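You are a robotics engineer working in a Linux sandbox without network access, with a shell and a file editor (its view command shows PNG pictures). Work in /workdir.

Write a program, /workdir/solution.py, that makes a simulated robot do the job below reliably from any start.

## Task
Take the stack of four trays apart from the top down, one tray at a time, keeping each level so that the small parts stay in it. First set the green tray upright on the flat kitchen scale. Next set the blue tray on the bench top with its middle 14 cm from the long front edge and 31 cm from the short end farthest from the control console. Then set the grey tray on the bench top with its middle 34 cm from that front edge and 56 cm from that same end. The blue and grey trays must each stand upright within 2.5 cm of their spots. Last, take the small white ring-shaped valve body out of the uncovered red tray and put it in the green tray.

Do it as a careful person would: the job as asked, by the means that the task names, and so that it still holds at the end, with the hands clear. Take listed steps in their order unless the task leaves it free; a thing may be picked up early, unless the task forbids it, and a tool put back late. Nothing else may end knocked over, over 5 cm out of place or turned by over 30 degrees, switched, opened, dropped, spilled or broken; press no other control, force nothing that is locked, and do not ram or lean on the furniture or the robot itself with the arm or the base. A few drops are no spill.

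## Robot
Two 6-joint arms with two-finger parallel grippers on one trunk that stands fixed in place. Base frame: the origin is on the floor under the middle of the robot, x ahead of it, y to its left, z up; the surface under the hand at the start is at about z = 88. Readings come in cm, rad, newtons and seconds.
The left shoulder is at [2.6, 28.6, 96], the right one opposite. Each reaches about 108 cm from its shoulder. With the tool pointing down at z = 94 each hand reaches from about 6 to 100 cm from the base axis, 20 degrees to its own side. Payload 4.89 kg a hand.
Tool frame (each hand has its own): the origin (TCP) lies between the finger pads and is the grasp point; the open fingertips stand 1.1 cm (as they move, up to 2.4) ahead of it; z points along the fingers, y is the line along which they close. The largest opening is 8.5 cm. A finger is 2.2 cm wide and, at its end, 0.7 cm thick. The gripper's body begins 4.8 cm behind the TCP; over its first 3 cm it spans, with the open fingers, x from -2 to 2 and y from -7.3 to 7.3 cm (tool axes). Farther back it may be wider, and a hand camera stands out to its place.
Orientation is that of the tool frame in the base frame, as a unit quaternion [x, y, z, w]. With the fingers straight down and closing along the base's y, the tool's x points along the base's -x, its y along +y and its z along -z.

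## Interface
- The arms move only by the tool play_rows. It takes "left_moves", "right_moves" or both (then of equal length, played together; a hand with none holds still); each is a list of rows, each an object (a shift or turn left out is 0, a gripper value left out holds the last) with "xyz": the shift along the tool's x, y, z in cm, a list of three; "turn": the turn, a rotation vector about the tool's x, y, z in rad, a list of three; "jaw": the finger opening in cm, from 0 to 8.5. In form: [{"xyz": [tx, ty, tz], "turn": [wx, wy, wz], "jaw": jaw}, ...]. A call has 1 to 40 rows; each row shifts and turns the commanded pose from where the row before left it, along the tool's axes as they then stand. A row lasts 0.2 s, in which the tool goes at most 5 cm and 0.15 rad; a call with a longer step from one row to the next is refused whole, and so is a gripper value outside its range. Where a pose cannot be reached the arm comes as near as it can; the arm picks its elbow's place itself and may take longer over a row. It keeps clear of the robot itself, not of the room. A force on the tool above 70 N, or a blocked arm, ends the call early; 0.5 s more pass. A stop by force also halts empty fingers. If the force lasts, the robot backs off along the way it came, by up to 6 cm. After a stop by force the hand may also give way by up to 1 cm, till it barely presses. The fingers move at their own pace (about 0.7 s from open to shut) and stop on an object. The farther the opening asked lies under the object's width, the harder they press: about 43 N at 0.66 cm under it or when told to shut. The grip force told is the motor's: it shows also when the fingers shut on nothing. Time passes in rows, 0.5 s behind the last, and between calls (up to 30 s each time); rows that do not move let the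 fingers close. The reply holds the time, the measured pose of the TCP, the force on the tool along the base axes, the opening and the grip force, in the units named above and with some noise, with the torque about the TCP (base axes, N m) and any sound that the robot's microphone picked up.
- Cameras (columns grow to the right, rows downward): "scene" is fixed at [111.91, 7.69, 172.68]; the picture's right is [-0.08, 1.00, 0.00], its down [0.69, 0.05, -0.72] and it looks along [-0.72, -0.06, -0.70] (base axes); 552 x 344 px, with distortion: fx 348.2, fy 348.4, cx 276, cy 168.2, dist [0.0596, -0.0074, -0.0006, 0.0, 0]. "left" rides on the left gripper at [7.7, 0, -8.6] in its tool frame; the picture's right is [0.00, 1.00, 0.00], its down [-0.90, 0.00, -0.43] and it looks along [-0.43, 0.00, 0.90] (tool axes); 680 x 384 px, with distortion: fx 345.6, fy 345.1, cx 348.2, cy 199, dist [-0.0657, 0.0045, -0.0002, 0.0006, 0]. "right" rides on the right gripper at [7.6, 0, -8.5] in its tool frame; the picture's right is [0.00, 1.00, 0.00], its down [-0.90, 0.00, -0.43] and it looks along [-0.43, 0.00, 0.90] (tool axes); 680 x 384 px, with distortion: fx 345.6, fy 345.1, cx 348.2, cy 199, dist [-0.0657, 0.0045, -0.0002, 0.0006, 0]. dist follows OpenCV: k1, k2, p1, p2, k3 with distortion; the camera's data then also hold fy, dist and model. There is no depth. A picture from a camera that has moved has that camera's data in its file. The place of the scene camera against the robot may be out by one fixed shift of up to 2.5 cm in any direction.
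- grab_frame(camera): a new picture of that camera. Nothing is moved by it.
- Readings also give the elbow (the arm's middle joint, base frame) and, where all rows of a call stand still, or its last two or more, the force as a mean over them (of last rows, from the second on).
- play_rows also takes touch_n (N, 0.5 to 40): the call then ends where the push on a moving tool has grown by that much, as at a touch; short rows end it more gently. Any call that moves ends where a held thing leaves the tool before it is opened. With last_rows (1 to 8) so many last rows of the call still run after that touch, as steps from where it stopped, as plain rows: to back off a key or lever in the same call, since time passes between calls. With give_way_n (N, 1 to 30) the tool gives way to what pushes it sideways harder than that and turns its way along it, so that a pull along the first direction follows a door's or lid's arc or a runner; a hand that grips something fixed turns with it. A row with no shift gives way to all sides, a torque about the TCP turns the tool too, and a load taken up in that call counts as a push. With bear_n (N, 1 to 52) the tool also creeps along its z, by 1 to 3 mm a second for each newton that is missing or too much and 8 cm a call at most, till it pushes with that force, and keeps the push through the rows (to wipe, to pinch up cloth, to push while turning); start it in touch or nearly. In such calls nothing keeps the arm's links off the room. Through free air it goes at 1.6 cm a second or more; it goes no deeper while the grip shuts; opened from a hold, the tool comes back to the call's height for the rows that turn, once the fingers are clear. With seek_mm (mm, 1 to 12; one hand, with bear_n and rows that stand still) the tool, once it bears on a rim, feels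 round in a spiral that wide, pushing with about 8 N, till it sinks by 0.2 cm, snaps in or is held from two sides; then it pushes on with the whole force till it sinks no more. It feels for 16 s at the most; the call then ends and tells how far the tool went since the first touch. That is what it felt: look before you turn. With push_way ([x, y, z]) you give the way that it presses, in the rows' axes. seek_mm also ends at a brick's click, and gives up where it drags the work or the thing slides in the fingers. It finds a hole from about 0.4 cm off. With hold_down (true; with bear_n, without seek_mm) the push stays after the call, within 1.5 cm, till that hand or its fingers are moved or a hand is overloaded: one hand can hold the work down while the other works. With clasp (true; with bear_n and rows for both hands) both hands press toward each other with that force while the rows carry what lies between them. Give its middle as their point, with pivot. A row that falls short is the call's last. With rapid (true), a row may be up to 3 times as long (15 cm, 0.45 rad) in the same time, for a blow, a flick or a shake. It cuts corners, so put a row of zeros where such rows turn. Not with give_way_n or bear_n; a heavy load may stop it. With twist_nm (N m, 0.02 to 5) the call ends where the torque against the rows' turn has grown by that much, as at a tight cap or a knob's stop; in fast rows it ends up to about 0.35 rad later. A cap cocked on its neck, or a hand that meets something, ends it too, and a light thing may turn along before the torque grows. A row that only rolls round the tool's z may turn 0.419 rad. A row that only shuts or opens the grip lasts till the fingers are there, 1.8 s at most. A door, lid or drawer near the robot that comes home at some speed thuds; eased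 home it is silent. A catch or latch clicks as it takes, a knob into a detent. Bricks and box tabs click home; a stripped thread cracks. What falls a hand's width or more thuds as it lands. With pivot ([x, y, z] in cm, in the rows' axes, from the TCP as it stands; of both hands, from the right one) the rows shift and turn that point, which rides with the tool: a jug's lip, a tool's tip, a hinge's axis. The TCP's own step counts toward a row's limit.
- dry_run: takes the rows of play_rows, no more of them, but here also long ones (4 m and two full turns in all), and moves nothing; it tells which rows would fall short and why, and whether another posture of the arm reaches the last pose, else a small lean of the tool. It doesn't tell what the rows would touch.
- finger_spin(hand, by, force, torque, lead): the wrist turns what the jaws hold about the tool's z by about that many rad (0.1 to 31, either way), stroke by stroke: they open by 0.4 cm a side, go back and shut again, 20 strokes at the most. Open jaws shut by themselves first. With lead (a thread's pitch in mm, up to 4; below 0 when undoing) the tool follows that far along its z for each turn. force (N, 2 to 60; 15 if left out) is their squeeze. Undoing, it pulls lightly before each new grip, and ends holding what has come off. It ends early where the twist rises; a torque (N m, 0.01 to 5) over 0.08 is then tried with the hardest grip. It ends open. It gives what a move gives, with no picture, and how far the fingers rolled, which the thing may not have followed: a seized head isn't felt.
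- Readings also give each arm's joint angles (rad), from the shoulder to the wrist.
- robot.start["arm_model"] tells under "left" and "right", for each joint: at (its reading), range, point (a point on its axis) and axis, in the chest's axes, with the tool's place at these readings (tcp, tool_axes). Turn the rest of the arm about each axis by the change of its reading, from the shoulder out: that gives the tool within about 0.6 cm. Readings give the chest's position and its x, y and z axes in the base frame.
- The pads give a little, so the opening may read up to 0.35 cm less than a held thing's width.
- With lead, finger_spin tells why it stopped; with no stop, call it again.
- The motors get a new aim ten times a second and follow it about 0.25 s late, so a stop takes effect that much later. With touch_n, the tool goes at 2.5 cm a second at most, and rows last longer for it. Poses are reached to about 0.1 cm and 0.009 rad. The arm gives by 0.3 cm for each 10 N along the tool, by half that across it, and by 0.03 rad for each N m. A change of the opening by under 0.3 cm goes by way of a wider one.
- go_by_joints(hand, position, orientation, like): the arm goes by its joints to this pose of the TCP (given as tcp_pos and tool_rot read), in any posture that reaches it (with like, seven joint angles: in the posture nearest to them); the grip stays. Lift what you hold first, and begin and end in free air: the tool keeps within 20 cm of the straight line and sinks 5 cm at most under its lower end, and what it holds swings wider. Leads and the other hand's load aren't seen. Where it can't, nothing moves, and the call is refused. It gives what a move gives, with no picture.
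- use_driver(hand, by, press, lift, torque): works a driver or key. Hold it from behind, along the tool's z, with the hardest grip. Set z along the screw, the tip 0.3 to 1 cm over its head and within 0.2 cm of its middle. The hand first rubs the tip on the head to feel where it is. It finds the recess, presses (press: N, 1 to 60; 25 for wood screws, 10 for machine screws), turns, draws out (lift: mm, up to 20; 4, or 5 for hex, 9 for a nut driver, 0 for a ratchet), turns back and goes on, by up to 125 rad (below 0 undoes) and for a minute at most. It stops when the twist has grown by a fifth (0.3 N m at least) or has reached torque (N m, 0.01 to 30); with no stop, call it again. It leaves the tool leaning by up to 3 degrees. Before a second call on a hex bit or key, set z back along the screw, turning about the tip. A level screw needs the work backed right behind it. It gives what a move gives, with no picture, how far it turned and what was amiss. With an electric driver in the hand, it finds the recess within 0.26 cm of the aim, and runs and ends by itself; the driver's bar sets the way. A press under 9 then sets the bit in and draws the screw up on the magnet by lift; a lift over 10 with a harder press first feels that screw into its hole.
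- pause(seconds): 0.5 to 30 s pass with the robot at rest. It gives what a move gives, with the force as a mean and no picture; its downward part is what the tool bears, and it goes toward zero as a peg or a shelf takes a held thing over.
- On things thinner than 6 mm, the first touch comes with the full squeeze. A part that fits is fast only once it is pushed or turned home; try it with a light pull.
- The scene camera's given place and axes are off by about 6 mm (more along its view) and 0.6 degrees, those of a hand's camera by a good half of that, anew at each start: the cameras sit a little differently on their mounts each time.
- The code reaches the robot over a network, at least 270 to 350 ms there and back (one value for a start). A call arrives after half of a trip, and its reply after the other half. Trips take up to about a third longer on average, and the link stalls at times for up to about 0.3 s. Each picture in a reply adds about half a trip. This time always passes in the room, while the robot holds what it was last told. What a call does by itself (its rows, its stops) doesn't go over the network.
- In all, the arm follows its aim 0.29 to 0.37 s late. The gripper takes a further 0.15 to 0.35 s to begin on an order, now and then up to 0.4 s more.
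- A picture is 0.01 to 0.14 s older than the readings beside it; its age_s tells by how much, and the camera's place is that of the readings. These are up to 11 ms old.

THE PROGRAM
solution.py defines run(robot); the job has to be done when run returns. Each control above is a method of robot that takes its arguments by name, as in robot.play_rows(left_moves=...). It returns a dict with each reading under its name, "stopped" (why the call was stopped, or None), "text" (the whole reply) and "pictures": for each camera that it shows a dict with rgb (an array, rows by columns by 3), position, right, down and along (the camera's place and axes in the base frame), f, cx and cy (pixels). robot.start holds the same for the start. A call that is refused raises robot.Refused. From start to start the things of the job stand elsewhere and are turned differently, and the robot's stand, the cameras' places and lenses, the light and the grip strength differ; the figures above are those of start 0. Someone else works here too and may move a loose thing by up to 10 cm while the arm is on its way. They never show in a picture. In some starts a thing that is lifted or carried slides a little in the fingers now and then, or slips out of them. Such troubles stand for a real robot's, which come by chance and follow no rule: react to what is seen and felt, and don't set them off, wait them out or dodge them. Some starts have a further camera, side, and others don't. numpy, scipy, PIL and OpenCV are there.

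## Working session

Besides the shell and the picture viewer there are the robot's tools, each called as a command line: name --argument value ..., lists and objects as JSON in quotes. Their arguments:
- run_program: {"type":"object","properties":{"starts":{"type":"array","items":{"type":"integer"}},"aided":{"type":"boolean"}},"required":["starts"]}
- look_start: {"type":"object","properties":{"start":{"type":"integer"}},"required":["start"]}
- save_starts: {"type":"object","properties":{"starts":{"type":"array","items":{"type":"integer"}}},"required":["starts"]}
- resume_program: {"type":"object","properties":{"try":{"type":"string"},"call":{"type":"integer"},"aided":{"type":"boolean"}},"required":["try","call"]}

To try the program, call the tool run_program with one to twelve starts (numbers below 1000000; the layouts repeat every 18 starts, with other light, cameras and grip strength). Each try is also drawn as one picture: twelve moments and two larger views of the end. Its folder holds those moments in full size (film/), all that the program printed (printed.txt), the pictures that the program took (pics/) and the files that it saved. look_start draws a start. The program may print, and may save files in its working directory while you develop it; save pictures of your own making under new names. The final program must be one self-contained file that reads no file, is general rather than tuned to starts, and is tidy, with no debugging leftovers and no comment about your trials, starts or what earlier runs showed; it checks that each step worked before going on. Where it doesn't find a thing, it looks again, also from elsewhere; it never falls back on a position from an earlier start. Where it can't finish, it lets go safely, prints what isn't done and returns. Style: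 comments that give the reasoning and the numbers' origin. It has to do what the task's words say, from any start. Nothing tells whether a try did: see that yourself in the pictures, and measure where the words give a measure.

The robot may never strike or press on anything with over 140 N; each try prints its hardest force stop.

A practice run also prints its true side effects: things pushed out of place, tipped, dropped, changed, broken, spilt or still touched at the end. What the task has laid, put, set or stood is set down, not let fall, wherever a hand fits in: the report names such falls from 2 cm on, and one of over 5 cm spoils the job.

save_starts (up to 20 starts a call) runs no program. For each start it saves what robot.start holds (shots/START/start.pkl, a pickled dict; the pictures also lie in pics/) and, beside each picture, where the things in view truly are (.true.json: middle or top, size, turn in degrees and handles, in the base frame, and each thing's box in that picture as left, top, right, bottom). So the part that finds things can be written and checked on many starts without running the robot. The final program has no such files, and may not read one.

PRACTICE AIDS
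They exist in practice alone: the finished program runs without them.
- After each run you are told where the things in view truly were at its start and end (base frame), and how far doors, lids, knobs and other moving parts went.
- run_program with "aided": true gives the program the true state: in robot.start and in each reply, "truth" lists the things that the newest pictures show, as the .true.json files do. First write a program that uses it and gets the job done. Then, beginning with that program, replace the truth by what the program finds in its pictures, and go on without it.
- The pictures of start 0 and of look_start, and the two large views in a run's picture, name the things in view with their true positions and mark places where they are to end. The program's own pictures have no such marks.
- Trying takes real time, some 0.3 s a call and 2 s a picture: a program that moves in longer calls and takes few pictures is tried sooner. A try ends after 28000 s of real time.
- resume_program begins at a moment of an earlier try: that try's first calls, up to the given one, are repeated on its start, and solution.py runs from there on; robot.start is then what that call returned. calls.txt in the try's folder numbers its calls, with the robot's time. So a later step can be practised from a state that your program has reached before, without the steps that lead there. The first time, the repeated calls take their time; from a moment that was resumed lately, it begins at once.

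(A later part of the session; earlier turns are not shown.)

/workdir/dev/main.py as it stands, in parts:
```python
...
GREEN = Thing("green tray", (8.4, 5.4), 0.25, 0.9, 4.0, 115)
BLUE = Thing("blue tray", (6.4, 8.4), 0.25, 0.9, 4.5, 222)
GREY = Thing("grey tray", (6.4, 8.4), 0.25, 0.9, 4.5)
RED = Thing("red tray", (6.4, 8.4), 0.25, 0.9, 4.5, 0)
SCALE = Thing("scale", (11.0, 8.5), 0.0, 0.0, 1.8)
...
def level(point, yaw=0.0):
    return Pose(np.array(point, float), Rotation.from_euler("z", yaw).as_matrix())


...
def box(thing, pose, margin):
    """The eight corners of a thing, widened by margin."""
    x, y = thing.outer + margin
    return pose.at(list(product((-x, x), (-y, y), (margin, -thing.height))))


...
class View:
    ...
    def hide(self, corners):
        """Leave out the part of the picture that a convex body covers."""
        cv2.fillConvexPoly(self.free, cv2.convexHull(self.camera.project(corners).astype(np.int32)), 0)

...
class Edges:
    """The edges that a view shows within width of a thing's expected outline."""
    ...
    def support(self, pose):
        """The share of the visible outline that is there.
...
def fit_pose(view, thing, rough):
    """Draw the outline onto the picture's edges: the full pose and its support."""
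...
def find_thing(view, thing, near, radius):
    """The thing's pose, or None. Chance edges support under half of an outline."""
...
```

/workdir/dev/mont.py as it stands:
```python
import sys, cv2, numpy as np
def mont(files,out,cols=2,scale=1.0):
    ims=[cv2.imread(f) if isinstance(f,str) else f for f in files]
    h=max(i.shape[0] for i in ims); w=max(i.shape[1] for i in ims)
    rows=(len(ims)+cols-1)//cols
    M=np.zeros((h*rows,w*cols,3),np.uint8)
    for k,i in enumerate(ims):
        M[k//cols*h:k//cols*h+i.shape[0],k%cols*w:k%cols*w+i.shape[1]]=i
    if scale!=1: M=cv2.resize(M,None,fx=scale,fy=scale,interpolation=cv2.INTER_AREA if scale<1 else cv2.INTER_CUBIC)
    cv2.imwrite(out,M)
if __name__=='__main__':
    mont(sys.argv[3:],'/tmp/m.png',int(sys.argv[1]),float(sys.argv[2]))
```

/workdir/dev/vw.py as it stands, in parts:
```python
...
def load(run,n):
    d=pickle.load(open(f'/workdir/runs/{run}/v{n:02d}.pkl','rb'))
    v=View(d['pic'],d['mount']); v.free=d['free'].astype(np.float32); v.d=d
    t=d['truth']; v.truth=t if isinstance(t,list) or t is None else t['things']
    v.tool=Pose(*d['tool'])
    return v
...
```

run_program --starts '[19,20,21,22,23,24,25,26,27]' --aided true

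```text
start 19: the program ran to its end; ended at 313 s after 115 calls; force stops 0; side effects: none; picture: runs/011_start19/film.png
truly, at the start (base frame, cm): passed tray middle [43.8, -5.0, 103.5], turned 0.0 degrees; kitchen scale pan top [68.6, 34.0, 89.8], turned -90.0 degrees; housing tray middle [43.8, -5.0, 99.2], turned 0.0 degrees; bench top top [60.0, 30.0, 88.0], turned -90.0 degrees; sample tray middle [43.8, -5.0, 94.7], turned -90.0 degrees; connector housing middle [40.8, -10.2, 98.1], turned -9.0 degrees; connector housing middle [40.8, -0.2, 98.1], turned -2.0 degrees; connector housing middle [46.6, -10.2, 98.1], turned 3.0 degrees; connector housing middle [46.6, -0.2, 98.1], turned -27.0 degrees; valve body middle [47.8, -8.0, 94.0], turned -39.0 degrees; valve body middle [47.8, -2.0, 94.0], turned -56.0 degrees
truly, at the end (base frame, cm): passed tray middle [69.3, 33.8, 91.8], turned 0.0 degrees; kitchen scale pan top [68.6, 34.0, 89.8], turned -90.0 degrees; housing tray middle [51.8, -35.3, 90.2], turned 0.0 degrees; bench top top [60.0, 30.0, 88.0], turned -90.0 degrees; sample tray middle [71.9, -9.9, 90.2], turned -90.0 degrees; valve body middle [69.3, 33.9, 91.2], turned -90.0 degrees; connector housing middle [48.7, -40.5, 89.1], turned -10.0 degrees; connector housing middle [48.9, -35.5, 89.1], turned 7.0 degrees; connector housing middle [48.8, -30.5, 89.1], turned -2.0 degrees; connector housing middle [54.5, -40.5, 89.1], turned 3.0 degrees; connector housing middle [54.5, -35.5, 89.1], turned -16.0 degrees; connector housing middle [54.6, -30.5, 89.1], turned -27.0 degrees; kitchen scale tare button middle [58.2, 28.5, 89.9], slid to -0.0 (shut 0.0, open 0.2)
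truly, parts that move: kitchen scale tare button slides from 0 (shut) to 2 (open) mm: -0 at the start, -0 to -0 on the way, -0 at the end; sealing screw turns from 0 (shut) to 1980 (open) degrees: 0 at the start, 0 to 0 on the way, 0 at the end; seal test button slides from 0 (shut) to 4 (open) mm: -0 at the start, -0 to -0 on the way, -0 at the end; right press button slides from 0 (shut) to 4 (open) mm: -0 at the start, -0 to -0 on the way, -0 at the end
Done: the three trays stand in their places and the valve body is in the green tray.

start 20: the program ran to its end; ended at 310 s after 114 calls; force stops 0; side effects: none; picture: runs/011_start20/film.png
truly, at the start (base frame, cm): passed tray middle [52.0, -4.2, 103.5], turned 0.0 degrees; kitchen scale pan top [76.8, 34.8, 89.8], turned -90.0 degrees; housing tray middle [52.0, -4.2, 99.2], turned 0.0 degrees; bench top top [60.0, 35.0, 88.0], turned -90.0 degrees; sample tray middle [52.0, -4.2, 94.7], turned -90.0 degrees; connector housing middle [49.0, -9.4, 98.1], turned -9.0 degrees; connector housing middle [49.0, 0.6, 98.1], turned -2.0 degrees; connector housing middle [54.8, -9.4, 98.1], turned 3.0 degrees; valve body middle [47.5, -7.2, 94.0], turned -73.0 degrees; connector housing middle [54.8, 0.6, 98.1], turned -27.0 degrees; valve body middle [56.0, -7.2, 94.0], turned -39.0 degrees; valve body middle [56.0, -1.2, 94.0], turned -56.0 degrees
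truly, at the end (base frame, cm): passed tray middle [77.3, 34.7, 91.8], turned 0.0 degrees; kitchen scale pan top [76.8, 34.8, 89.8], turned -90.0 degrees; housing tray middle [52.1, -30.2, 90.2], turned 0.0 degrees; bench top top [60.0, 35.0, 88.0], turned -90.0 degrees; sample tray middle [72.2, -5.1, 90.2], turned -90.0 degrees; valve body middle [77.2, 34.5, 91.2], turned -90.0 degrees; connector housing middle [49.1, -35.4, 89.1], turned -10.0 degrees; connector housing middle [49.1, -30.4, 89.1], turned 7.0 degrees; connector housing middle [54.8, -35.4, 89.1], turned 3.0 degrees; connector housing middle [49.1, -25.4, 89.1], turned -2.0 degrees; connector housing middle [54.9, -30.4, 89.1], turned -15.0 degrees; connector housing middle [54.9, -25.4, 89.1], turned -27.0 degrees
truly, parts that move: kitchen scale tare button slides from 0 (shut) to 2 (open) mm: -0 at the start, -0 to -0 on the way, -0 at the end; sealing screw turns from 0 (shut) to 1980 (open) degrees: 0 at the start, 0 to 0 on the way, 0 at the end; seal test button slides from 0 (shut) to 4 (open) mm: -0 at the start, -0 to -0 on the way, -0 at the end; pressure plate slides from 0 (shut) to 52 (open) mm: 0 at the start, 0 to 0 on the way, 0 at the end; sealing pad slides from 0 (shut) to 4 (open) mm: -0 at the start, -0 to -0 on the way, -0 at the end
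Done: the three trays stand in their places and the valve body is in the green tray.

start 21: the program ran to its end; ended at 313 s after 115 calls; force stops 0; side effects: none; picture: runs/011_start21/film.png
truly, at the start (base frame, cm): passed tray middle [52.0, 1.3, 103.5], turned 0.0 degrees; kitchen scale pan top [76.8, 40.3, 89.8], turned -90.0 degrees; housing tray middle [52.0, 1.3, 99.2], turned 0.0 degrees; bench top top [60.0, 40.0, 88.0], turned -90.0 degrees; sample tray middle [52.0, 1.3, 94.7], turned -90.0 degrees; connector housing middle [49.0, 6.1, 98.1], turned -2.0 degrees; connector housing middle [54.8, 6.1, 98.1], turned -27.0 degrees; connector housing middle [49.0, -3.9, 98.1], turned -9.0 degrees; connector housing middle [54.8, -3.9, 98.1], turned 3.0 degrees; valve body middle [47.5, -1.7, 94.0], turned -73.0 degrees; scrap tray middle [52.0, 1.3, 90.2], turned 0.0 degrees; kitchen scale tare button middle [66.4, 34.8, 89.9], slid to -0.0 (shut 0.0, open 0.2)
truly, at the end (base frame, cm): passed tray middle [77.3, 40.3, 91.8], turned 0.0 degrees; kitchen scale pan top [76.8, 40.3, 89.8], turned -90.0 degrees; housing tray middle [52.2, -25.3, 90.2], turned 0.0 degrees; bench top top [60.0, 40.0, 88.0], turned -90.0 degrees; sample tray middle [72.2, -0.4, 90.2], turned -90.0 degrees; valve body middle [77.4, 40.2, 91.2], turned -90.0 degrees; connector housing middle [49.1, -30.5, 89.1], turned -9.0 degrees; connector housing middle [49.2, -25.6, 89.1], turned 7.0 degrees; connector housing middle [54.9, -30.5, 89.1], turned 3.0 degrees; connector housing middle [55.0, -25.5, 89.1], turned -15.0 degrees; connector housing middle [49.2, -20.5, 89.1], turned -2.0 degrees
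truly, parts that move: kitchen scale tare button slides from 0 (shut) to 2 (open) mm: -0 at the start, -0 to -0 on the way, -0 at the end; sealing screw turns from 0 (shut) to 1980 (open) degrees: 0 at the start, 0 to 0 on the way, 0 at the end; seal test button slides from 0 (shut) to 4 (open) mm: -0 at the start, -0 to -0 on the way, -0 at the end; pressure plate slides from 0 (shut) to 52 (open) mm: 0 at the start, 0 to 0 on the way, 0 at the end; sealing pad slides from 0 (shut) to 4 (open) mm: -0 at the start, -0 to -0 on the way, -0 at the end
Done: the three trays stand in their places and the valve body is in the green tray.

start 22: the program ran to its end; ended at 317 s after 116 calls; force stops 0; side effects: none; picture: runs/011_start22/film.png
truly, at the start (base frame, cm): passed tray middle [47.0, 10.8, 103.5], turned 0.0 degrees; kitchen scale pan top [71.8, 49.8, 89.8], turned -90.0 degrees; housing tray middle [47.0, 10.8, 99.2], turned 0.0 degrees; bench top top [55.0, 40.0, 88.0], turned -90.0 degrees; sample tray middle [47.0, 10.8, 94.7], turned -90.0 degrees; connector housing middle [44.0, 5.6, 98.1], turned -9.0 degrees; connector housing middle [49.8, 5.6, 98.1], turned 3.0 degrees; connector housing middle [44.0, 15.6, 98.1], turned -2.0 degrees; connector housing middle [49.8, 15.6, 98.1], turned -27.0 degrees; valve body middle [51.0, 7.8, 94.0], turned -39.0 degrees; valve body middle [51.0, 13.8, 94.0], turned -56.0 degrees; scrap tray middle [47.0, 10.8, 90.2], turned 0.0 degrees; kitchen scale tare button middle [61.4, 44.3, 89.9], slid to -0.0 (shut 0.0, open 0.2)
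truly, at the end (base frame, cm): passed tray middle [72.1, 49.8, 91.8], turned 0.0 degrees; kitchen scale pan top [71.8, 49.8, 89.8], turned -90.0 degrees; housing tray middle [47.3, -25.2, 90.2], turned 0.0 degrees; bench top top [55.0, 40.0, 88.0], turned -90.0 degrees; sample tray middle [66.9, 0.0, 90.2], turned -90.0 degrees; valve body middle [72.3, 50.0, 91.2], turned -90.0 degrees; connector housing middle [44.3, -30.4, 89.1], turned -9.0 degrees; connector housing middle [50.1, -30.4, 89.1], turned 3.0 degrees; connector housing middle [44.3, -25.4, 89.1], turned 8.0 degrees; connector housing middle [50.1, -25.4, 89.1], turned -15.0 degrees; kitchen scale tare button middle [61.4, 44.3, 89.9], slid to -0.0 (shut 0.0, open 0.2); connector housing middle [44.3, -20.4, 89.1], turned -2.0 degrees; connector housing middle [50.1, -20.4, 89.1], turned -27.0 degrees
truly, parts that move: kitchen scale tare button slides from 0 (shut) to 2 (open) mm: -0 at the start, -0 to -0 on the way, -0 at the end; sealing screw turns from 0 (shut) to 1980 (open) degrees: 0 at the start, 0 to 0 on the way, 0 at the end; seal test button slides from 0 (shut) to 4 (open) mm: -0 at the start, -0 to -0 on the way, -0 at the end; pressure plate slides from 0 (shut) to 52 (open) mm: 0 at the start, 0 to 0 on the way, 0 at the end; sealing pad slides from 0 (shut) to 4 (open) mm: -0 at the start, -0 to -0 on the way, -0 at the end; right press button slides from 0 (shut) to 4 (open) mm: -0 at the start, -0 to -0 on the way, -0 at the end
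Done: the three trays stand in their places and the valve body is in the green tray.

start 23: the program ran to its end; ended at 316 s after 114 calls; force stops 0; side effects: none; picture: runs/011_start23/film.png
truly, at the start (base frame, cm): passed tray middle [42.0, 10.7, 103.5], turned 0.0 degrees; kitchen scale pan top [66.8, 49.7, 89.8], turned -90.0 degrees; housing tray middle [42.0, 10.7, 99.2], turned 0.0 degrees; bench top top [50.0, 40.0, 88.0], turned -90.0 degrees; sample tray middle [42.0, 10.7, 94.7], turned -90.0 degrees; valve body middle [42.0, 10.7, 89.4], turned -90.0 degrees; connector housing middle [39.0, 5.5, 98.1], turned -9.0 degrees; connector housing middle [44.8, 5.5, 98.1], turned 3.0 degrees; connector housing middle [39.0, 10.5, 98.1], turned 8.0 degrees; connector housing middle [44.8, 10.5, 98.1], turned -15.0 degrees; connector housing middle [39.0, 15.5, 98.1], turned -2.0 degrees; connector housing middle [44.8, 15.5, 98.1], turned -27.0 degrees; scrap tray middle [42.0, 10.7, 90.2], turned 0.0 degrees
truly, at the end (base frame, cm): passed tray middle [67.3, 49.6, 91.8], turned 0.0 degrees; kitchen scale pan top [66.8, 49.7, 89.8], turned -90.0 degrees; housing tray middle [41.8, -25.2, 90.2], turned 0.0 degrees; bench top top [50.0, 40.0, 88.0], turned -90.0 degrees; sample tray middle [61.8, -0.1, 90.2], turned -89.0 degrees; valve body middle [67.3, 49.7, 91.2], turned -90.0 degrees; connector housing middle [38.8, -30.4, 89.1], turned -9.0 degrees; connector housing middle [44.6, -30.4, 89.1], turned 3.0 degrees; connector housing middle [38.6, -25.4, 89.1], turned 8.0 degrees; kitchen scale tare button middle [56.4, 44.2, 89.9], slid to -0.0 (shut 0.0, open 0.2); connector housing middle [44.6, -25.4, 89.1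], turned -15.0 degrees; measuring jug middle [66.0, -47.0, 95.2], turned -130.0 degrees; connector housing middle [38.8, -20.4, 89.1], turned -2.0 degrees; connector housing middle [44.6, -20.4, 89.1], turned -27.0 degrees; nail brush middle [62.0, -32.0, 89.7], turned 5.0 degrees
truly, parts that move: kitchen scale tare button slides from 0 (shut) to 2 (open) mm: -0 at the start, -0 to -0 on the way, -0 at the end; sealing screw turns from 0 (shut) to 1980 (open) degrees: 0 at the start, 0 to 0 on the way, 0 at the end; seal test button slides from 0 (shut) to 4 (open) mm: -0 at the start, -0 to -0 on the way, -0 at the end; pressure plate slides from 0 (shut) to 52 (open) mm: 0 at the start, 0 to 0 on the way, 0 at the end; sealing pad slides from 0 (shut) to 4 (open) mm: -0 at the start, -0 to -0 on the way, -0 at the end; right press button slides from 0 (shut) to 4 (open) mm: -0 at the start, -0 to -0 on the way, -0 at the end; press ram slides from 0 (shut) to 60 (open) mm: -0 at the start, -0 to -0 on the way, -0 at the end
Done: the three trays stand in their places and the valve body is in the green tray.

start 24: the program ran to its end; ended at 310 s after 114 calls; force stops 0; side effects: none; picture: runs/011_start24/film.png
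truly, at the start (base frame, cm): passed tray middle [47.0, 5.9, 103.5], turned 0.0 degrees; kitchen scale pan top [71.8, 44.9, 89.8], turned -90.0 degrees; housing tray middle [47.0, 5.9, 99.2], turned 0.0 degrees; bench top top [55.0, 35.0, 88.0], turned -90.0 degrees; sample tray middle [47.0, 5.9, 94.7], turned -90.0 degrees; connector housing middle [49.8, 10.7, 98.1], turned -27.0 degrees; connector housing middle [44.0, 10.7, 98.1], turned -2.0 degrees; connector housing middle [44.0, 0.7, 98.1], turned -9.0 degrees; valve body middle [51.0, 8.9, 94.0], turned -56.0 degrees; connector housing middle [49.8, 0.7, 98.1], turned 3.0 degrees; kitchen scale tare button middle [61.4, 39.4, 89.9], slid to -0.0 (shut 0.0, open 0.2); valve body middle [51.0, 2.9, 94.0], turned -39.0 degrees; scrap tray middle [47.0, 5.9, 90.2], turned 0.0 degrees; kitchen scale middle [70.0, 44.9, 88.9], turned -90.0 degrees
truly, at the end (base frame, cm): passed tray middle [72.2, 44.7, 91.8], turned 0.0 degrees; kitchen scale pan top [71.8, 44.9, 89.8], turned -90.0 degrees; housing tray middle [47.3, -30.2, 90.2], turned 0.0 degrees; bench top top [55.0, 35.0, 88.0], turned -90.0 degrees; sample tray middle [67.0, -4.9, 90.2], turned -90.0 degrees; valve body middle [72.0, 45.0, 91.2], turned -90.0 degrees; connector housing middle [44.3, -35.4, 89.1], turned -9.0 degrees; connector housing middle [44.3, -30.4, 89.1], turned 8.0 degrees; connector housing middle [50.1, -35.4, 89.1], turned 3.0 degrees; connector housing middle [50.1, -30.4, 89.1], turned -15.0 degrees; connector housing middle [44.3, -25.4, 89.1], turned -2.0 degrees; connector housing middle [50.1, -25.3, 89.1], turned -27.0 degrees; kitchen scale tare button middle [61.4, 39.4, 89.9], slid to -0.0 (shut 0.0, open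 0.2)
truly, parts that move: kitchen scale tare button slides from 0 (shut) to 2 (open) mm: -0 at the start, -0 to -0 on the way, -0 at the end; sealing screw turns from 0 (shut) to 1980 (open) degrees: 0 at the start, 0 to 0 on the way, 0 at the end; seal test button slides from 0 (shut) to 4 (open) mm: -0 at the start, -0 to -0 on the way, -0 at the end; pressure plate slides from 0 (shut) to 52 (open) mm: 0 at the start, 0 to 0 on the way, 0 at the end; sealing pad slides from 0 (shut) to 4 (open) mm: -0 at the start, -0 to -0 on the way, -0 at the end; right press button slides from 0 (shut) to 4 (open) mm: -0 at the start, -0 to -0 on the way, -0 at the end; press ram slides from 0 (shut) to 60 (open) mm: -0 at the start, -0 to -0 on the way, -0 at the end
Done: the three trays stand in their places and the valve body is in the green tray.

start 25: the program ran to its end; ended at 299 s after 114 calls; force stops 0; side effects: none; picture: runs/011_start25/film.png
truly, at the start (base frame, cm): passed tray middle [42.0, -0.4, 103.5], turned 0.0 degrees; kitchen scale pan top [66.8, 38.6, 89.8], turned -90.0 degrees; housing tray middle [42.0, -0.4, 99.2], turned 0.0 degrees; bench top top [50.0, 40.0, 88.0], turned -90.0 degrees; sample tray middle [42.0, -0.4, 94.7], turned -90.0 degrees; valve body middle [42.0, -0.4, 89.4], turned -90.0 degrees; connector housing middle [39.0, -5.6, 98.1], turned -9.0 degrees; connector housing middle [44.8, -5.6, 98.1], turned 3.0 degrees; connector housing middle [39.0, 4.4, 98.1], turned -2.0 degrees; connector housing middle [44.8, 4.4, 98.1], turned -27.0 degrees; valve body middle [46.0, -3.4, 94.0], turned -39.0 degrees; valve body middle [46.0, 2.6, 94.0], turned -56.0 degrees; kitchen scale tare button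 middle [56.4, 33.1, 89.9], slid to -0.0 (shut 0.0, open 0.2); scrap tray middle [42.0, -0.4, 90.2], turned 0.0 degrees
truly, at the end (base frame, cm): passed tray middle [67.3, 38.5, 91.8], turned 0.0 degrees; kitchen scale pan top [66.8, 38.6, 89.8], turned -90.0 degrees; housing tray middle [42.1, -25.1, 90.2], turned 0.0 degrees; bench top top [50.0, 40.0, 88.0], turned -90.0 degrees; sample tray middle [62.2, -0.1, 90.2], turned -90.0 degrees; valve body middle [67.5, 38.3, 91.2], turned -90.0 degrees; connector housing middle [39.1, -30.3, 89.1], turned -9.0 degrees; connector housing middle [44.9, -30.3, 89.1], turned 4.0 degrees; connector housing middle [39.1, -25.3, 89.1], turned 8.0 degrees; connector housing middle [44.9, -25.3, 89.1], turned -15.0 degrees; kitchen scale tare button middle [56.4, 33.1, 89.9], slid to -0.0 (shut 0.0, open 0.2); measuring jug middle [66.0, -47.0, 95.2], turned -130.0 degrees; connector housing middle [39.1, -20.3, 89.1], turned -2.0 degrees; connector housing middle [44.9, -20.3, 89.1], turned -27.0 degrees; nail brush middle [62.0, -32.0, 89.7], turned 5.0 degrees
truly, parts that move: kitchen scale tare button slides from 0 (shut) to 2 (open) mm: -0 at the start, -0 to -0 on the way, -0 at the end; sealing screw turns from 0 (shut) to 1980 (open) degrees: 0 at the start, 0 to 0 on the way, 0 at the end; seal test button slides from 0 (shut) to 4 (open) mm: -0 at the start, -0 to -0 on the way, -0 at the end; pressure plate slides from 0 (shut) to 52 (open) mm: 0 at the start, 0 to 0 on the way, 0 at the end; sealing pad slides from 0 (shut) to 4 (open) mm: -0 at the start, -0 to -0 on the way, -0 at the end
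Done: the three trays stand in their places and the valve body is in the green tray.

start 26: the program ran to its end; ended at 355 s after 130 calls; force stops 0; side effects: none; picture: runs/011_start26/film.png
truly, at the start (base frame, cm): passed tray middle [47.0, 3.4, 103.5], turned 0.0 degrees; kitchen scale pan top [71.8, 42.4, 89.8], turned -90.0 degrees; housing tray middle [47.0, 3.4, 99.2], turned 0.0 degrees; bench top top [55.0, 35.0, 88.0], turned -90.0 degrees; sample tray middle [47.0, 3.4, 94.7], turned -90.0 degrees; connector housing middle [49.8, 8.2, 98.1], turned -27.0 degrees; connector housing middle [44.0, -1.8, 98.1], turned -9.0 degrees; connector housing middle [44.0, 8.2, 98.1], turned -2.0 degrees; connector housing middle [49.8, -1.8, 98.1], turned 3.0 degrees; valve body middle [51.0, 6.4, 94.0], turned -56.0 degrees; valve body middle [51.0, 0.4, 94.0], turned -39.0 degrees; kitchen scale tare button middle [61.4, 36.9, 89.9], slid to -0.0 (shut 0.0, open 0.2); scrap tray middle [47.0, 3.4, 90.2], turned 0.0 degrees; sponge middle [67.0, -28.0, 89.6]; kitchen scale middle [70.0, 42.4, 88.9], turned -90.0 degrees
truly, at the end (base frame, cm): passed tray middle [72.1, 42.6, 91.8], turned 0.0 degrees; kitchen scale pan top [71.8, 42.4, 89.8], turned -90.0 degrees; housing tray middle [47.3, -30.0, 90.2], turned 1.0 degrees; bench top top [55.0, 35.0, 88.0], turned -90.0 degrees; sample tray middle [67.1, -5.1, 90.2], turned -89.0 degrees; valve body middle [72.3, 42.5, 91.2], turned -90.0 degrees; connector housing middle [44.4, -35.3, 89.1], turned -9.0 degrees; connector housing middle [44.5, -30.3, 89.1], turned 8.0 degrees; connector housing middle [50.2, -35.2, 89.1], turned 4.0 degrees; connector housing middle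 [50.1, -30.2, 89.1], turned -15.0 degrees; connector housing middle [44.3, -25.3, 89.1], turned -1.0 degrees; connector housing middle [50.1, -25.2, 89.1], turned -26.0 degrees; kitchen scale tare button middle [61.4, 36.9, 89.9], slid to -0.0 (shut 0.0, open 0.2)
truly, parts that move: kitchen scale tare button slides from 0 (shut) to 2 (open) mm: -0 at the start, -0 to -0 on the way, -0 at the end; sealing screw turns from 0 (shut) to 1980 (open) degrees: 0 at the start, 0 to 0 on the way, 0 at the end; seal test button slides from 0 (shut) to 4 (open) mm: -0 at the start, -0 to -0 on the way, -0 at the end; right press button slides from 0 (shut) to 4 (open) mm: -0 at the start, -0 to -0 on the way, -0 at the end; press ram slides from 0 (shut) to 60 (open) mm: -0 at the start, -0 to -0 on the way, -0 at the end; pressure plate slides from 0 (shut) to 52 (open) mm: 0 at the start, 0 to 0 on the way, 0 at the end; sealing pad slides from 0 (shut) to 4 (open) mm: -0 at the start, -0 to -0 on the way, -0 at the end
Done: the three trays stand in their places and the valve body is in the green tray.

start 27: the program ran to its end; ended at 312 s after 114 calls; force stops 0; side effects: none; picture: runs/011_start27/film.png
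truly, at the start (base frame, cm): passed tray middle [46.7, 5.0, 103.5], turned 0.0 degrees; kitchen scale pan top [71.5, 44.0, 89.8], turned -90.0 degrees; housing tray middle [46.7, 5.0, 99.2], turned 0.0 degrees; bench top top [60.0, 40.0, 88.0], turned -90.0 degrees; sample tray middle [46.7, 5.0, 94.7], turned -90.0 degrees; connector housing middle [43.7, -0.2, 98.1], turned -9.0 degrees; connector housing middle [49.5, -0.2, 98.1], turned 3.0 degrees; connector housing middle [43.7, 9.8, 98.1], turned -2.0 degrees; connector housing middle [49.5, 9.8, 98.1], turned -27.0 degrees; valve body middle [50.7, 2.0, 94.0], turned -39.0 degrees; valve body middle [50.7, 8.0, 94.0], turned -56.0 degrees; scrap tray middle [46.7, 5.0, 90.2], turned 0.0 degrees
truly, at the end (base frame, cm): passed tray middle [71.9, 44.1, 91.8], turned 0.0 degrees; kitchen scale pan top [71.5, 44.0, 89.8], turned -90.0 degrees; housing tray middle [51.6, -25.0, 90.2], turned 1.0 degrees; bench top top [60.0, 40.0, 88.0], turned -90.0 degrees; sample tray middle [71.8, 0.3, 90.2], turned -90.0 degrees; valve body middle [71.9, 44.0, 91.2], turned -90.0 degrees; connector housing middle [48.6, -30.2, 89.1], turned -9.0 degrees; connector housing middle [48.5, -25.2, 89.1], turned 8.0 degrees; connector housing middle [54.4, -30.2, 89.1], turned 4.0 degrees; kitchen scale tare button middle [61.1, 38.5, 89.9], slid to -0.0 (shut 0.0, open 0.2); connector housing middle [54.4, -25.2, 89.1], turned -15.0 degrees; connector housing middle [48.5, -20.2, 89.1], turned -1.0 degrees
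truly, parts that move: kitchen scale tare button slides from 0 (shut) to 2 (open) mm: -0 at the start, -0 to -0 on the way, -0 at the end; sealing screw turns from 0 (shut) to 1980 (open) degrees: 0 at the start, 0 to 0 on the way, 0 at the end; seal test button slides from 0 (shut) to 4 (open) mm: -0 at the start, -0 to -0 on the way, -0 at the end; right press button slides from 0 (shut) to 4 (open) mm: -0 at the start, -0 to -0 on the way, -0 at the end
Done: the three trays stand in their places and the valve body is in the green tray.
```

```bash
cd /workdir; cat > dev/sumlog.py <<'EOF'
import sys,re,glob,numpy as np
for d in sys.argv[1:]:
    L=open(d+'/log.txt').read().split('\n')
    sup={}; err=[]; cal=0
    for l in L:
        if 'CALIBRATE' in l: cal=1
        if 'PLACE_TRAY' in l: cal=0
        m=re.search(r'FIT (\d+) (\w+).*tilt ([\d.]+) sup ([\d.]+)( ERR \[(.*)\])?',l)
        if m:
            n=int(m[1]); s=float(m[4])
            if n not in sup or s>sup[n][0]: sup[n]=(s,m[2],float(m[3]),np.array(m[6].split(),float) if m[6] and not cal else np.zeros(3),cal)
    low=[(n,v[1],v[0]) for n,v in sup.items() if v[0]<0.8]
    good=[v for v in sup.values() if v[0]>=0.65 and not v[4]]
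    e=np.abs([v[3] for v in good]).max(axis=0) if good else None
    c=[l for l in L if l.startswith('CORNER')]
    print(d[5:],'looks',sum('LOOK' in l for l in L),'low',low,'maxerr',e,'maxtilt',max([v[2] for v in good] or [0]),c[0][7:].replace('array','') if c else '', 'grasps',sum('GRASP' in l for l in L))
    for l in L:
        if re.search('reach|sound|heard|(grasp|carry|still_there) False|None|Trace',l): print('    ',l[:230])
EOF
python3 dev/sumlog.py runs/011_*
```

```text
011_start19 looks 40 low [(23, 'blue', 0.79), (35, 'blue', 0.79)] maxerr [0.11 0.2  0.4 ] maxtilt 1.0 [ 37.82 -65.95  88.  ] -0.13 [([ 38., -66.])] grasps 4
011_start20 looks 40 low [] maxerr [0.24 0.18 0.32] maxtilt 1.6 [ 38.21 -61.15  88.  ] -0.13 [([ 38., -61.])] grasps 4
011_start21 looks 40 low [] maxerr [0.1  0.12 0.34] maxtilt 1.3 [ 38.11 -56.3   88.  ] 0.12 [([ 38., -56.])] grasps 4
011_start22 looks 40 low [] maxerr [0.2  0.18 0.46] maxtilt 3.3 [ 33.31 -56.22  88.  ] 0.12 [([ 33., -56.])] grasps 4
011_start23 looks 40 low [(10, 'green', 0.72), (14, 'green', 0.75)] maxerr [0.13 0.15 0.62] maxtilt 7.0 [ 28.22 -56.44  88.  ] 0.5 [([ 28., -56.])] grasps 4
011_start24 looks 40 low [] maxerr [0.2  0.12 0.39] maxtilt 1.3 [ 33.32 -61.1   88.  ] 0.12 [([ 33., -61.])] grasps 4
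011_start25 looks 40 low [(2, 'green', 0.79), (10, 'green', 0.76), (14, 'green', 0.78), (23, 'blue', 0.76), (29, 'red', 0.76)] maxerr [0.13 0.16 0.38] maxtilt 1.8 [ 28.15 -55.95  88.  ] 0.0 [([ 28., -56.])] grasps 4
011_start26 looks 44 low [(14, 'green', 0.79), (33, 'red', 0.78)] maxerr [0.14 0.24 0.4 ] maxtilt 7.3 [ 33.58 -61.44  88.  ] 0.62 [([ 33., -61.])] grasps 5
        118.4 left 29 rows  at [53.97, 26.74, 95.41] w 0.0 F [0.4, 0.1, 0.1] stopped in row 19 (left hand): the held thing left the tool; heard: thud
       -> carry False
011_start27 looks 40 low [(29, 'red', 0.78)] maxerr [0.21 0.14 0.53] maxtilt 2.5 [ 38.12 -56.14  88.  ] 0.5 [([ 38., -56.])] grasps 4
```

```bash
cd /workdir; sed -n '/PLACE_TRAY left green/,/PLACE_TRAY right blue/p' runs/011_start26/log.txt | cut -c1-180 | head -56 | tail -42; grep -E "tilt ([3-9]|[1-9][0-9])\.[0-9] sup (0\.[6-9]|1)" runs/011_*/log.txt | cut -c1-160;  python3 dev/vw.py 2 1 011_start26:18,19 011_start23:10,14 011_start25:23,29
```

```text
  SHOWS_DISPLAY 16 True
  SHOWS_DISPLAY 16 False
IN_PLACE green tray
  -> in_place False
   103.1 left 23 rows  at [46.87, 6.44, 116.21] w 8.51 F [-0.6, -0.7, 0.1] 
  LOOK 17 left
  FIT 17 green tray [ 47.01   3.36 105.35] yaw 0.1 tilt 0.7 sup 0.99 ERR [ 0.01 -0.04 -0.15]
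GRASP left green tray   
   106.7 left 7 rows  at [38.5, 3.32, 109.91] w 1.96 F [0.5, -0.7, -0.4] 
   109.7 left 10 rows T at [38.59, 3.34, 104.79] w 1.96 F [0.7, 0.7, -0.2] 
   111.5 left 1 rows  at [38.59, 3.33, 104.77] w 0.28 F [1.1, -0.4, -1.2] 
  -> grasp True
DELIVER left  scale
CARRY left 
   113.8 left 6 rows  at [38.5, 3.47, 107.31] w 0.28 F [-1.7, 0.3, -0.7] 
   118.4 left 29 rows  at [53.97, 26.74, 95.41] w 0.0 F [0.4, 0.1, 0.1] stopped in row 19 (left hand): the held thing left the tool; heard: thud
   119.7 left 1 rows  at [53.9, 26.68, 95.46] w 0.0 F [-0.7, -0.6, 0.7] 
   121.7 left 5 rows  at [54.11, 26.83, 103.56] w 0.0 F [-0.3, 0.2, 0.2] 
  -> carry False
   128.1 left 27 rows  at [65.61, 26.68, 112.93] w 8.53 F [1.0, -0.6, 0.6] 
  LOOK 18 left
  FIT 18 green tray [58.66 22.3  91.74] yaw 0.0 tilt 0.3 sup 0.82 ERR [-0.04 -0.1  -0.26]
  FIT 18 green tray [58.49 22.69 92.88] yaw -10.0 tilt 12.1 sup 0.38 ERR [-0.21  0.29  0.88]
  FIT 18 green tray [58.46 22.95 93.29] yaw 10.0 tilt 19.6 sup 0.50 ERR [-0.24  0.55  1.29]
   131.7 left 5 rows  at [61.83, 22.3, 112.74] w 8.53 F [0.3, -0.2, -0.5] 
  LOOK 19 left
  FIT 19 green tray [58.68 22.31 91.75] yaw 0.1 tilt 0.5 sup 0.80 ERR [-0.02 -0.09 -0.25]
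  FIT 19 green tray [59.23 22.15 93.16] yaw -6.7 tilt 13.9 sup 0.38 ERR [ 0.53 -0.25  1.16]
  FIT 19 green tray [58.87 22.58 92.36] yaw 9.0 tilt 5.4 sup 0.35 ERR [0.17 0.18 0.36]
   136.6 left 11 rows  at [71.67, 42.14, 110.73] w 8.53 F [0.2, 1.3, -0.2] 
  LOOK 20 left
  FIT 20 scale [69.94 42.35 89.52] yaw 0.2 tilt 0.5 sup 1.00 ERR [-0.06 -0.05 -0.28]
  SHOWS_DISPLAY 20 True
  SHOWS_DISPLAY 20 False
IN_PLACE green tray
  -> in_place False
   143.4 left 23 rows  at [58.75, 25.63, 102.59] w 8.53 F [0.4, -0.9, 0.7] 
  LOOK 21 left
  FIT 21 green tray [58.7  22.31 91.82] yaw 0.1 tilt 0.2 sup 0.98 ERR [-0.   -0.09 -0.18]
GRASP left green tray   
   146.9 left 7 rows  at [50.0, 22.24, 96.29] w 1.95 F [-0.4, -0.3, 0.3] 
   150.0 left 10 rows T at [50.14, 22.22, 91.28] w 1.95 F [0.6, -0.4, -0.2] 
runs/011_start22/log.txt:  FIT 21 blue tray [ 47.12  10.77 101.57] yaw 0.2 tilt 3.3 sup 0.89 ERR [ 0.12 -0.03  0.07]
runs/011_start23/log.txt:  FIT 21 blue tray [ 42.    10.79 101.93] yaw 0.8 tilt 7.0 sup 0.86 ERR [-0.    0.09  0.43]
runs/011_start24/log.txt:  FIT 1 green tray [ 46.98   5.91 104.77] yaw 0.4 tilt 3.8 sup 0.84 ERR [-0.02  0.01 -0.73]
runs/011_start26/log.txt:  FIT 25 blue tray [ 47.14   3.53 101.74] yaw 0.8 tilt 7.3 sup 0.84 ERR [0.14 0.13 0.24]
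```

View /tmp/m.png

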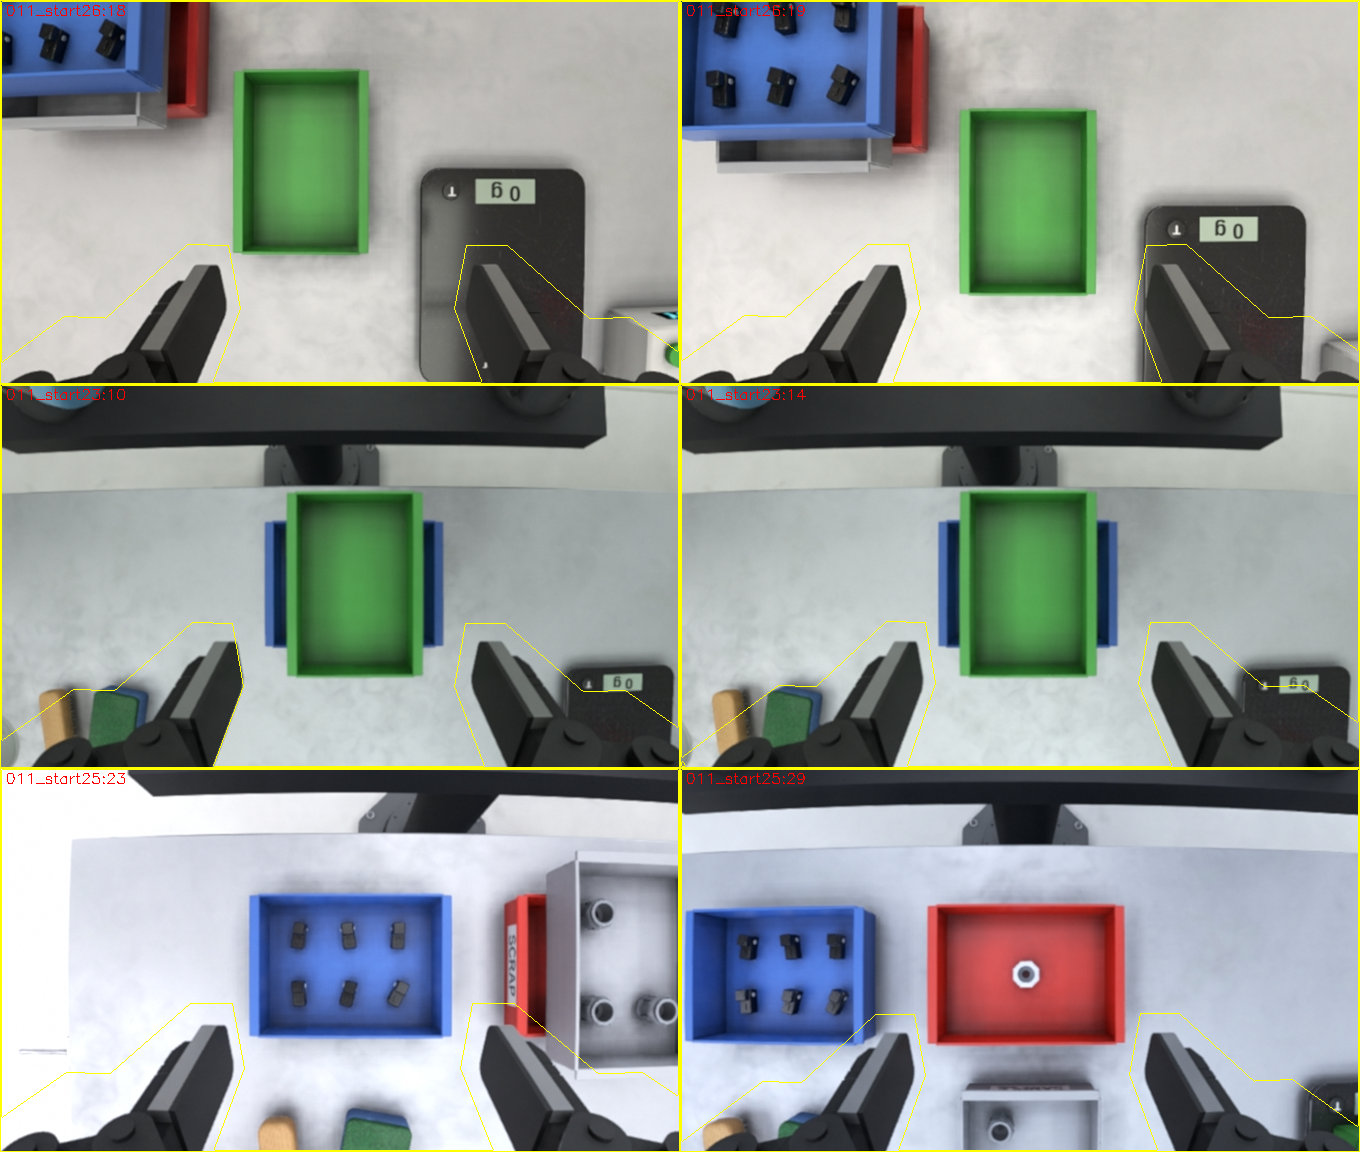

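```bash
cd /workdir; nproc; cat > dev/bench.py <<'EOF'
import sys,re,glob; sys.path.insert(0,'/workdir/dev')
from vw import *
import main as M
from multiprocessing import Pool
T={'green':(GREEN,'passed tray'),'blue':(BLUE,'housing tray'),'grey':(GREY,'sample tray'),'red':(RED,'scrap tray'),'scale':(SCALE,'kitchen scale')}
def cases(pats):
    for d in sorted(sum((glob.glob('/workdir/runs/'+p) for p in pats),[])):
        seen=set(); cal=0
        for l in open(d+'/log.txt'):
            if 'CALIBRATE' in l: cal=1
            if 'PLACE_TRAY' in l: cal=0
            m=re.search(r'FIT (\d+) (\w+).*ERR',l)
            if m and m[1] not in seen: seen.add(m[1]); yield d.split('/')[-1],int(m[1]),m[2],cal
def one(c):
    r,n,k,cal=c; v=load(r,n); th,name=T[k]
    t=[x for x in v.truth if x['name']==name][0]; true=np.r_[t['centre'][:2],t['foot_top_z'][1]]
    if k=='scale':
        g=[x for x in v.truth if x['name']=='passed tray']
        if g: v.hide(box(GREEN,level(np.r_[g[0]['centre'][:2],g[0]['foot_top_z'][1]]),0.3))
    near=true+np.random.RandomState(n).uniform(-1,1,3)*[1.5,1.5,1.0]
    if v.d['opening']<5: p,s=fit_pose(v,th,level(true+[0.1,-0.1,-0.2])); return c,p.p-true,np.degrees(p.tilt),s
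    p=find_thing(v,th,near,12)
    if p is None: return c,None,None,None
    return c,p.p-true,np.degrees(p.tilt),Edges(v,th,p,0.2).support(p)
if __name__=='__main__':
    cv2.setNumThreads(1)
    R=Pool(4).map(one,list(cases(sys.argv[1:])))
    for k in T:
        rs=[r for r in R if r[0][2]==k]; ok=[r for r in rs if r[1] is not None]
        e=np.array([r[1] for r in ok if not r[0][3]]); t=np.array([r[2] for r in ok]); s=np.array([r[3] for r in ok])
        print(k,len(rs),'miss',[r[0][:2] for r in rs if r[1] is None],'mean',e.mean(0),'max',abs(e).max(0),'tilt',np.percentile(t,[50,95,100]),'sup',np.percentile(s,[0,5,50]))
        print('    worst',[(r[0][0][4:],r[0][1],round(float(r[2]),1),round(float(r[3]),2)) for r in ok if r[2]>2.2 or r[3]<0.8][:8])
EOF
export OMP_NUM_THREADS=1 OPENBLAS_NUM_THREADS=1; time python3 dev/bench.py '011_*' '010_*'
```

```text
2
green 185 miss [('010_start0', 4), ('011_start24', 4)] mean [ 0.   -0.03 -0.21] max [0.13 0.11 0.32] tilt [ 0.69  7.82 10.57] sup [0.67 0.75 0.91]
    worst [('start0', 13, 9.4, 0.67), ('start19', 13, 10.1, 0.7), ('start21', 4, 9.7, 0.75), ('start21', 13, 8.3, 0.68), ('start22', 4, 9.1, 0.72), ('start23', 10, 0.3, 0.74), ('start23', 13, 8.8, 0.74), ('start23', 14, 0.4, 0.75)]
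blue 43 miss [] mean [ 0.01 -0.03 -0.12] max [0.22 0.41 0.89] tilt [ 0.39  3.93 10.04] sup [0.75 0.78 0.94]
    worst [('start19', 21, 10.0, 0.76), ('start19', 35, 0.7, 0.78), ('start21', 21, 4.0, 0.91), ('start22', 21, 3.0, 0.91), ('start23', 21, 7.0, 0.88), ('start25', 23, 0.6, 0.75), ('start27', 22, 0.5, 0.78)]
grey 51 miss [] mean [ 0.09 -0.04 -0.16] max [0.62 0.54 1.05] tilt [ 0.61 14.69 15.64] sup [0.74 0.79 1.  ]
    worst [('start11', 24, 15.6, 0.74), ('start19', 24, 14.0, 0.78), ('start25', 24, 15.3, 0.75), ('start27', 24, 15.6, 0.81)]
red 10 miss [] mean [-0.02 -0.02 -0.29] max [0.11 0.08 0.34] tilt [0.33 0.71 0.93] sup [0.76 0.77 0.84]
    worst [('start25', 29, 0.9, 0.76), ('start26', 33, 0.4, 0.79), ('start27', 29, 0.3, 0.78)]
scale 44 miss [] mean [-0.01 -0.01 -0.34] max [0.13 0.17 0.64] tilt [0.7  1.22 1.54] sup [0.97 0.98 1.  ]
    worst []
real	1m20.401s
user	2m30.344s
sys	0m1.073s
```

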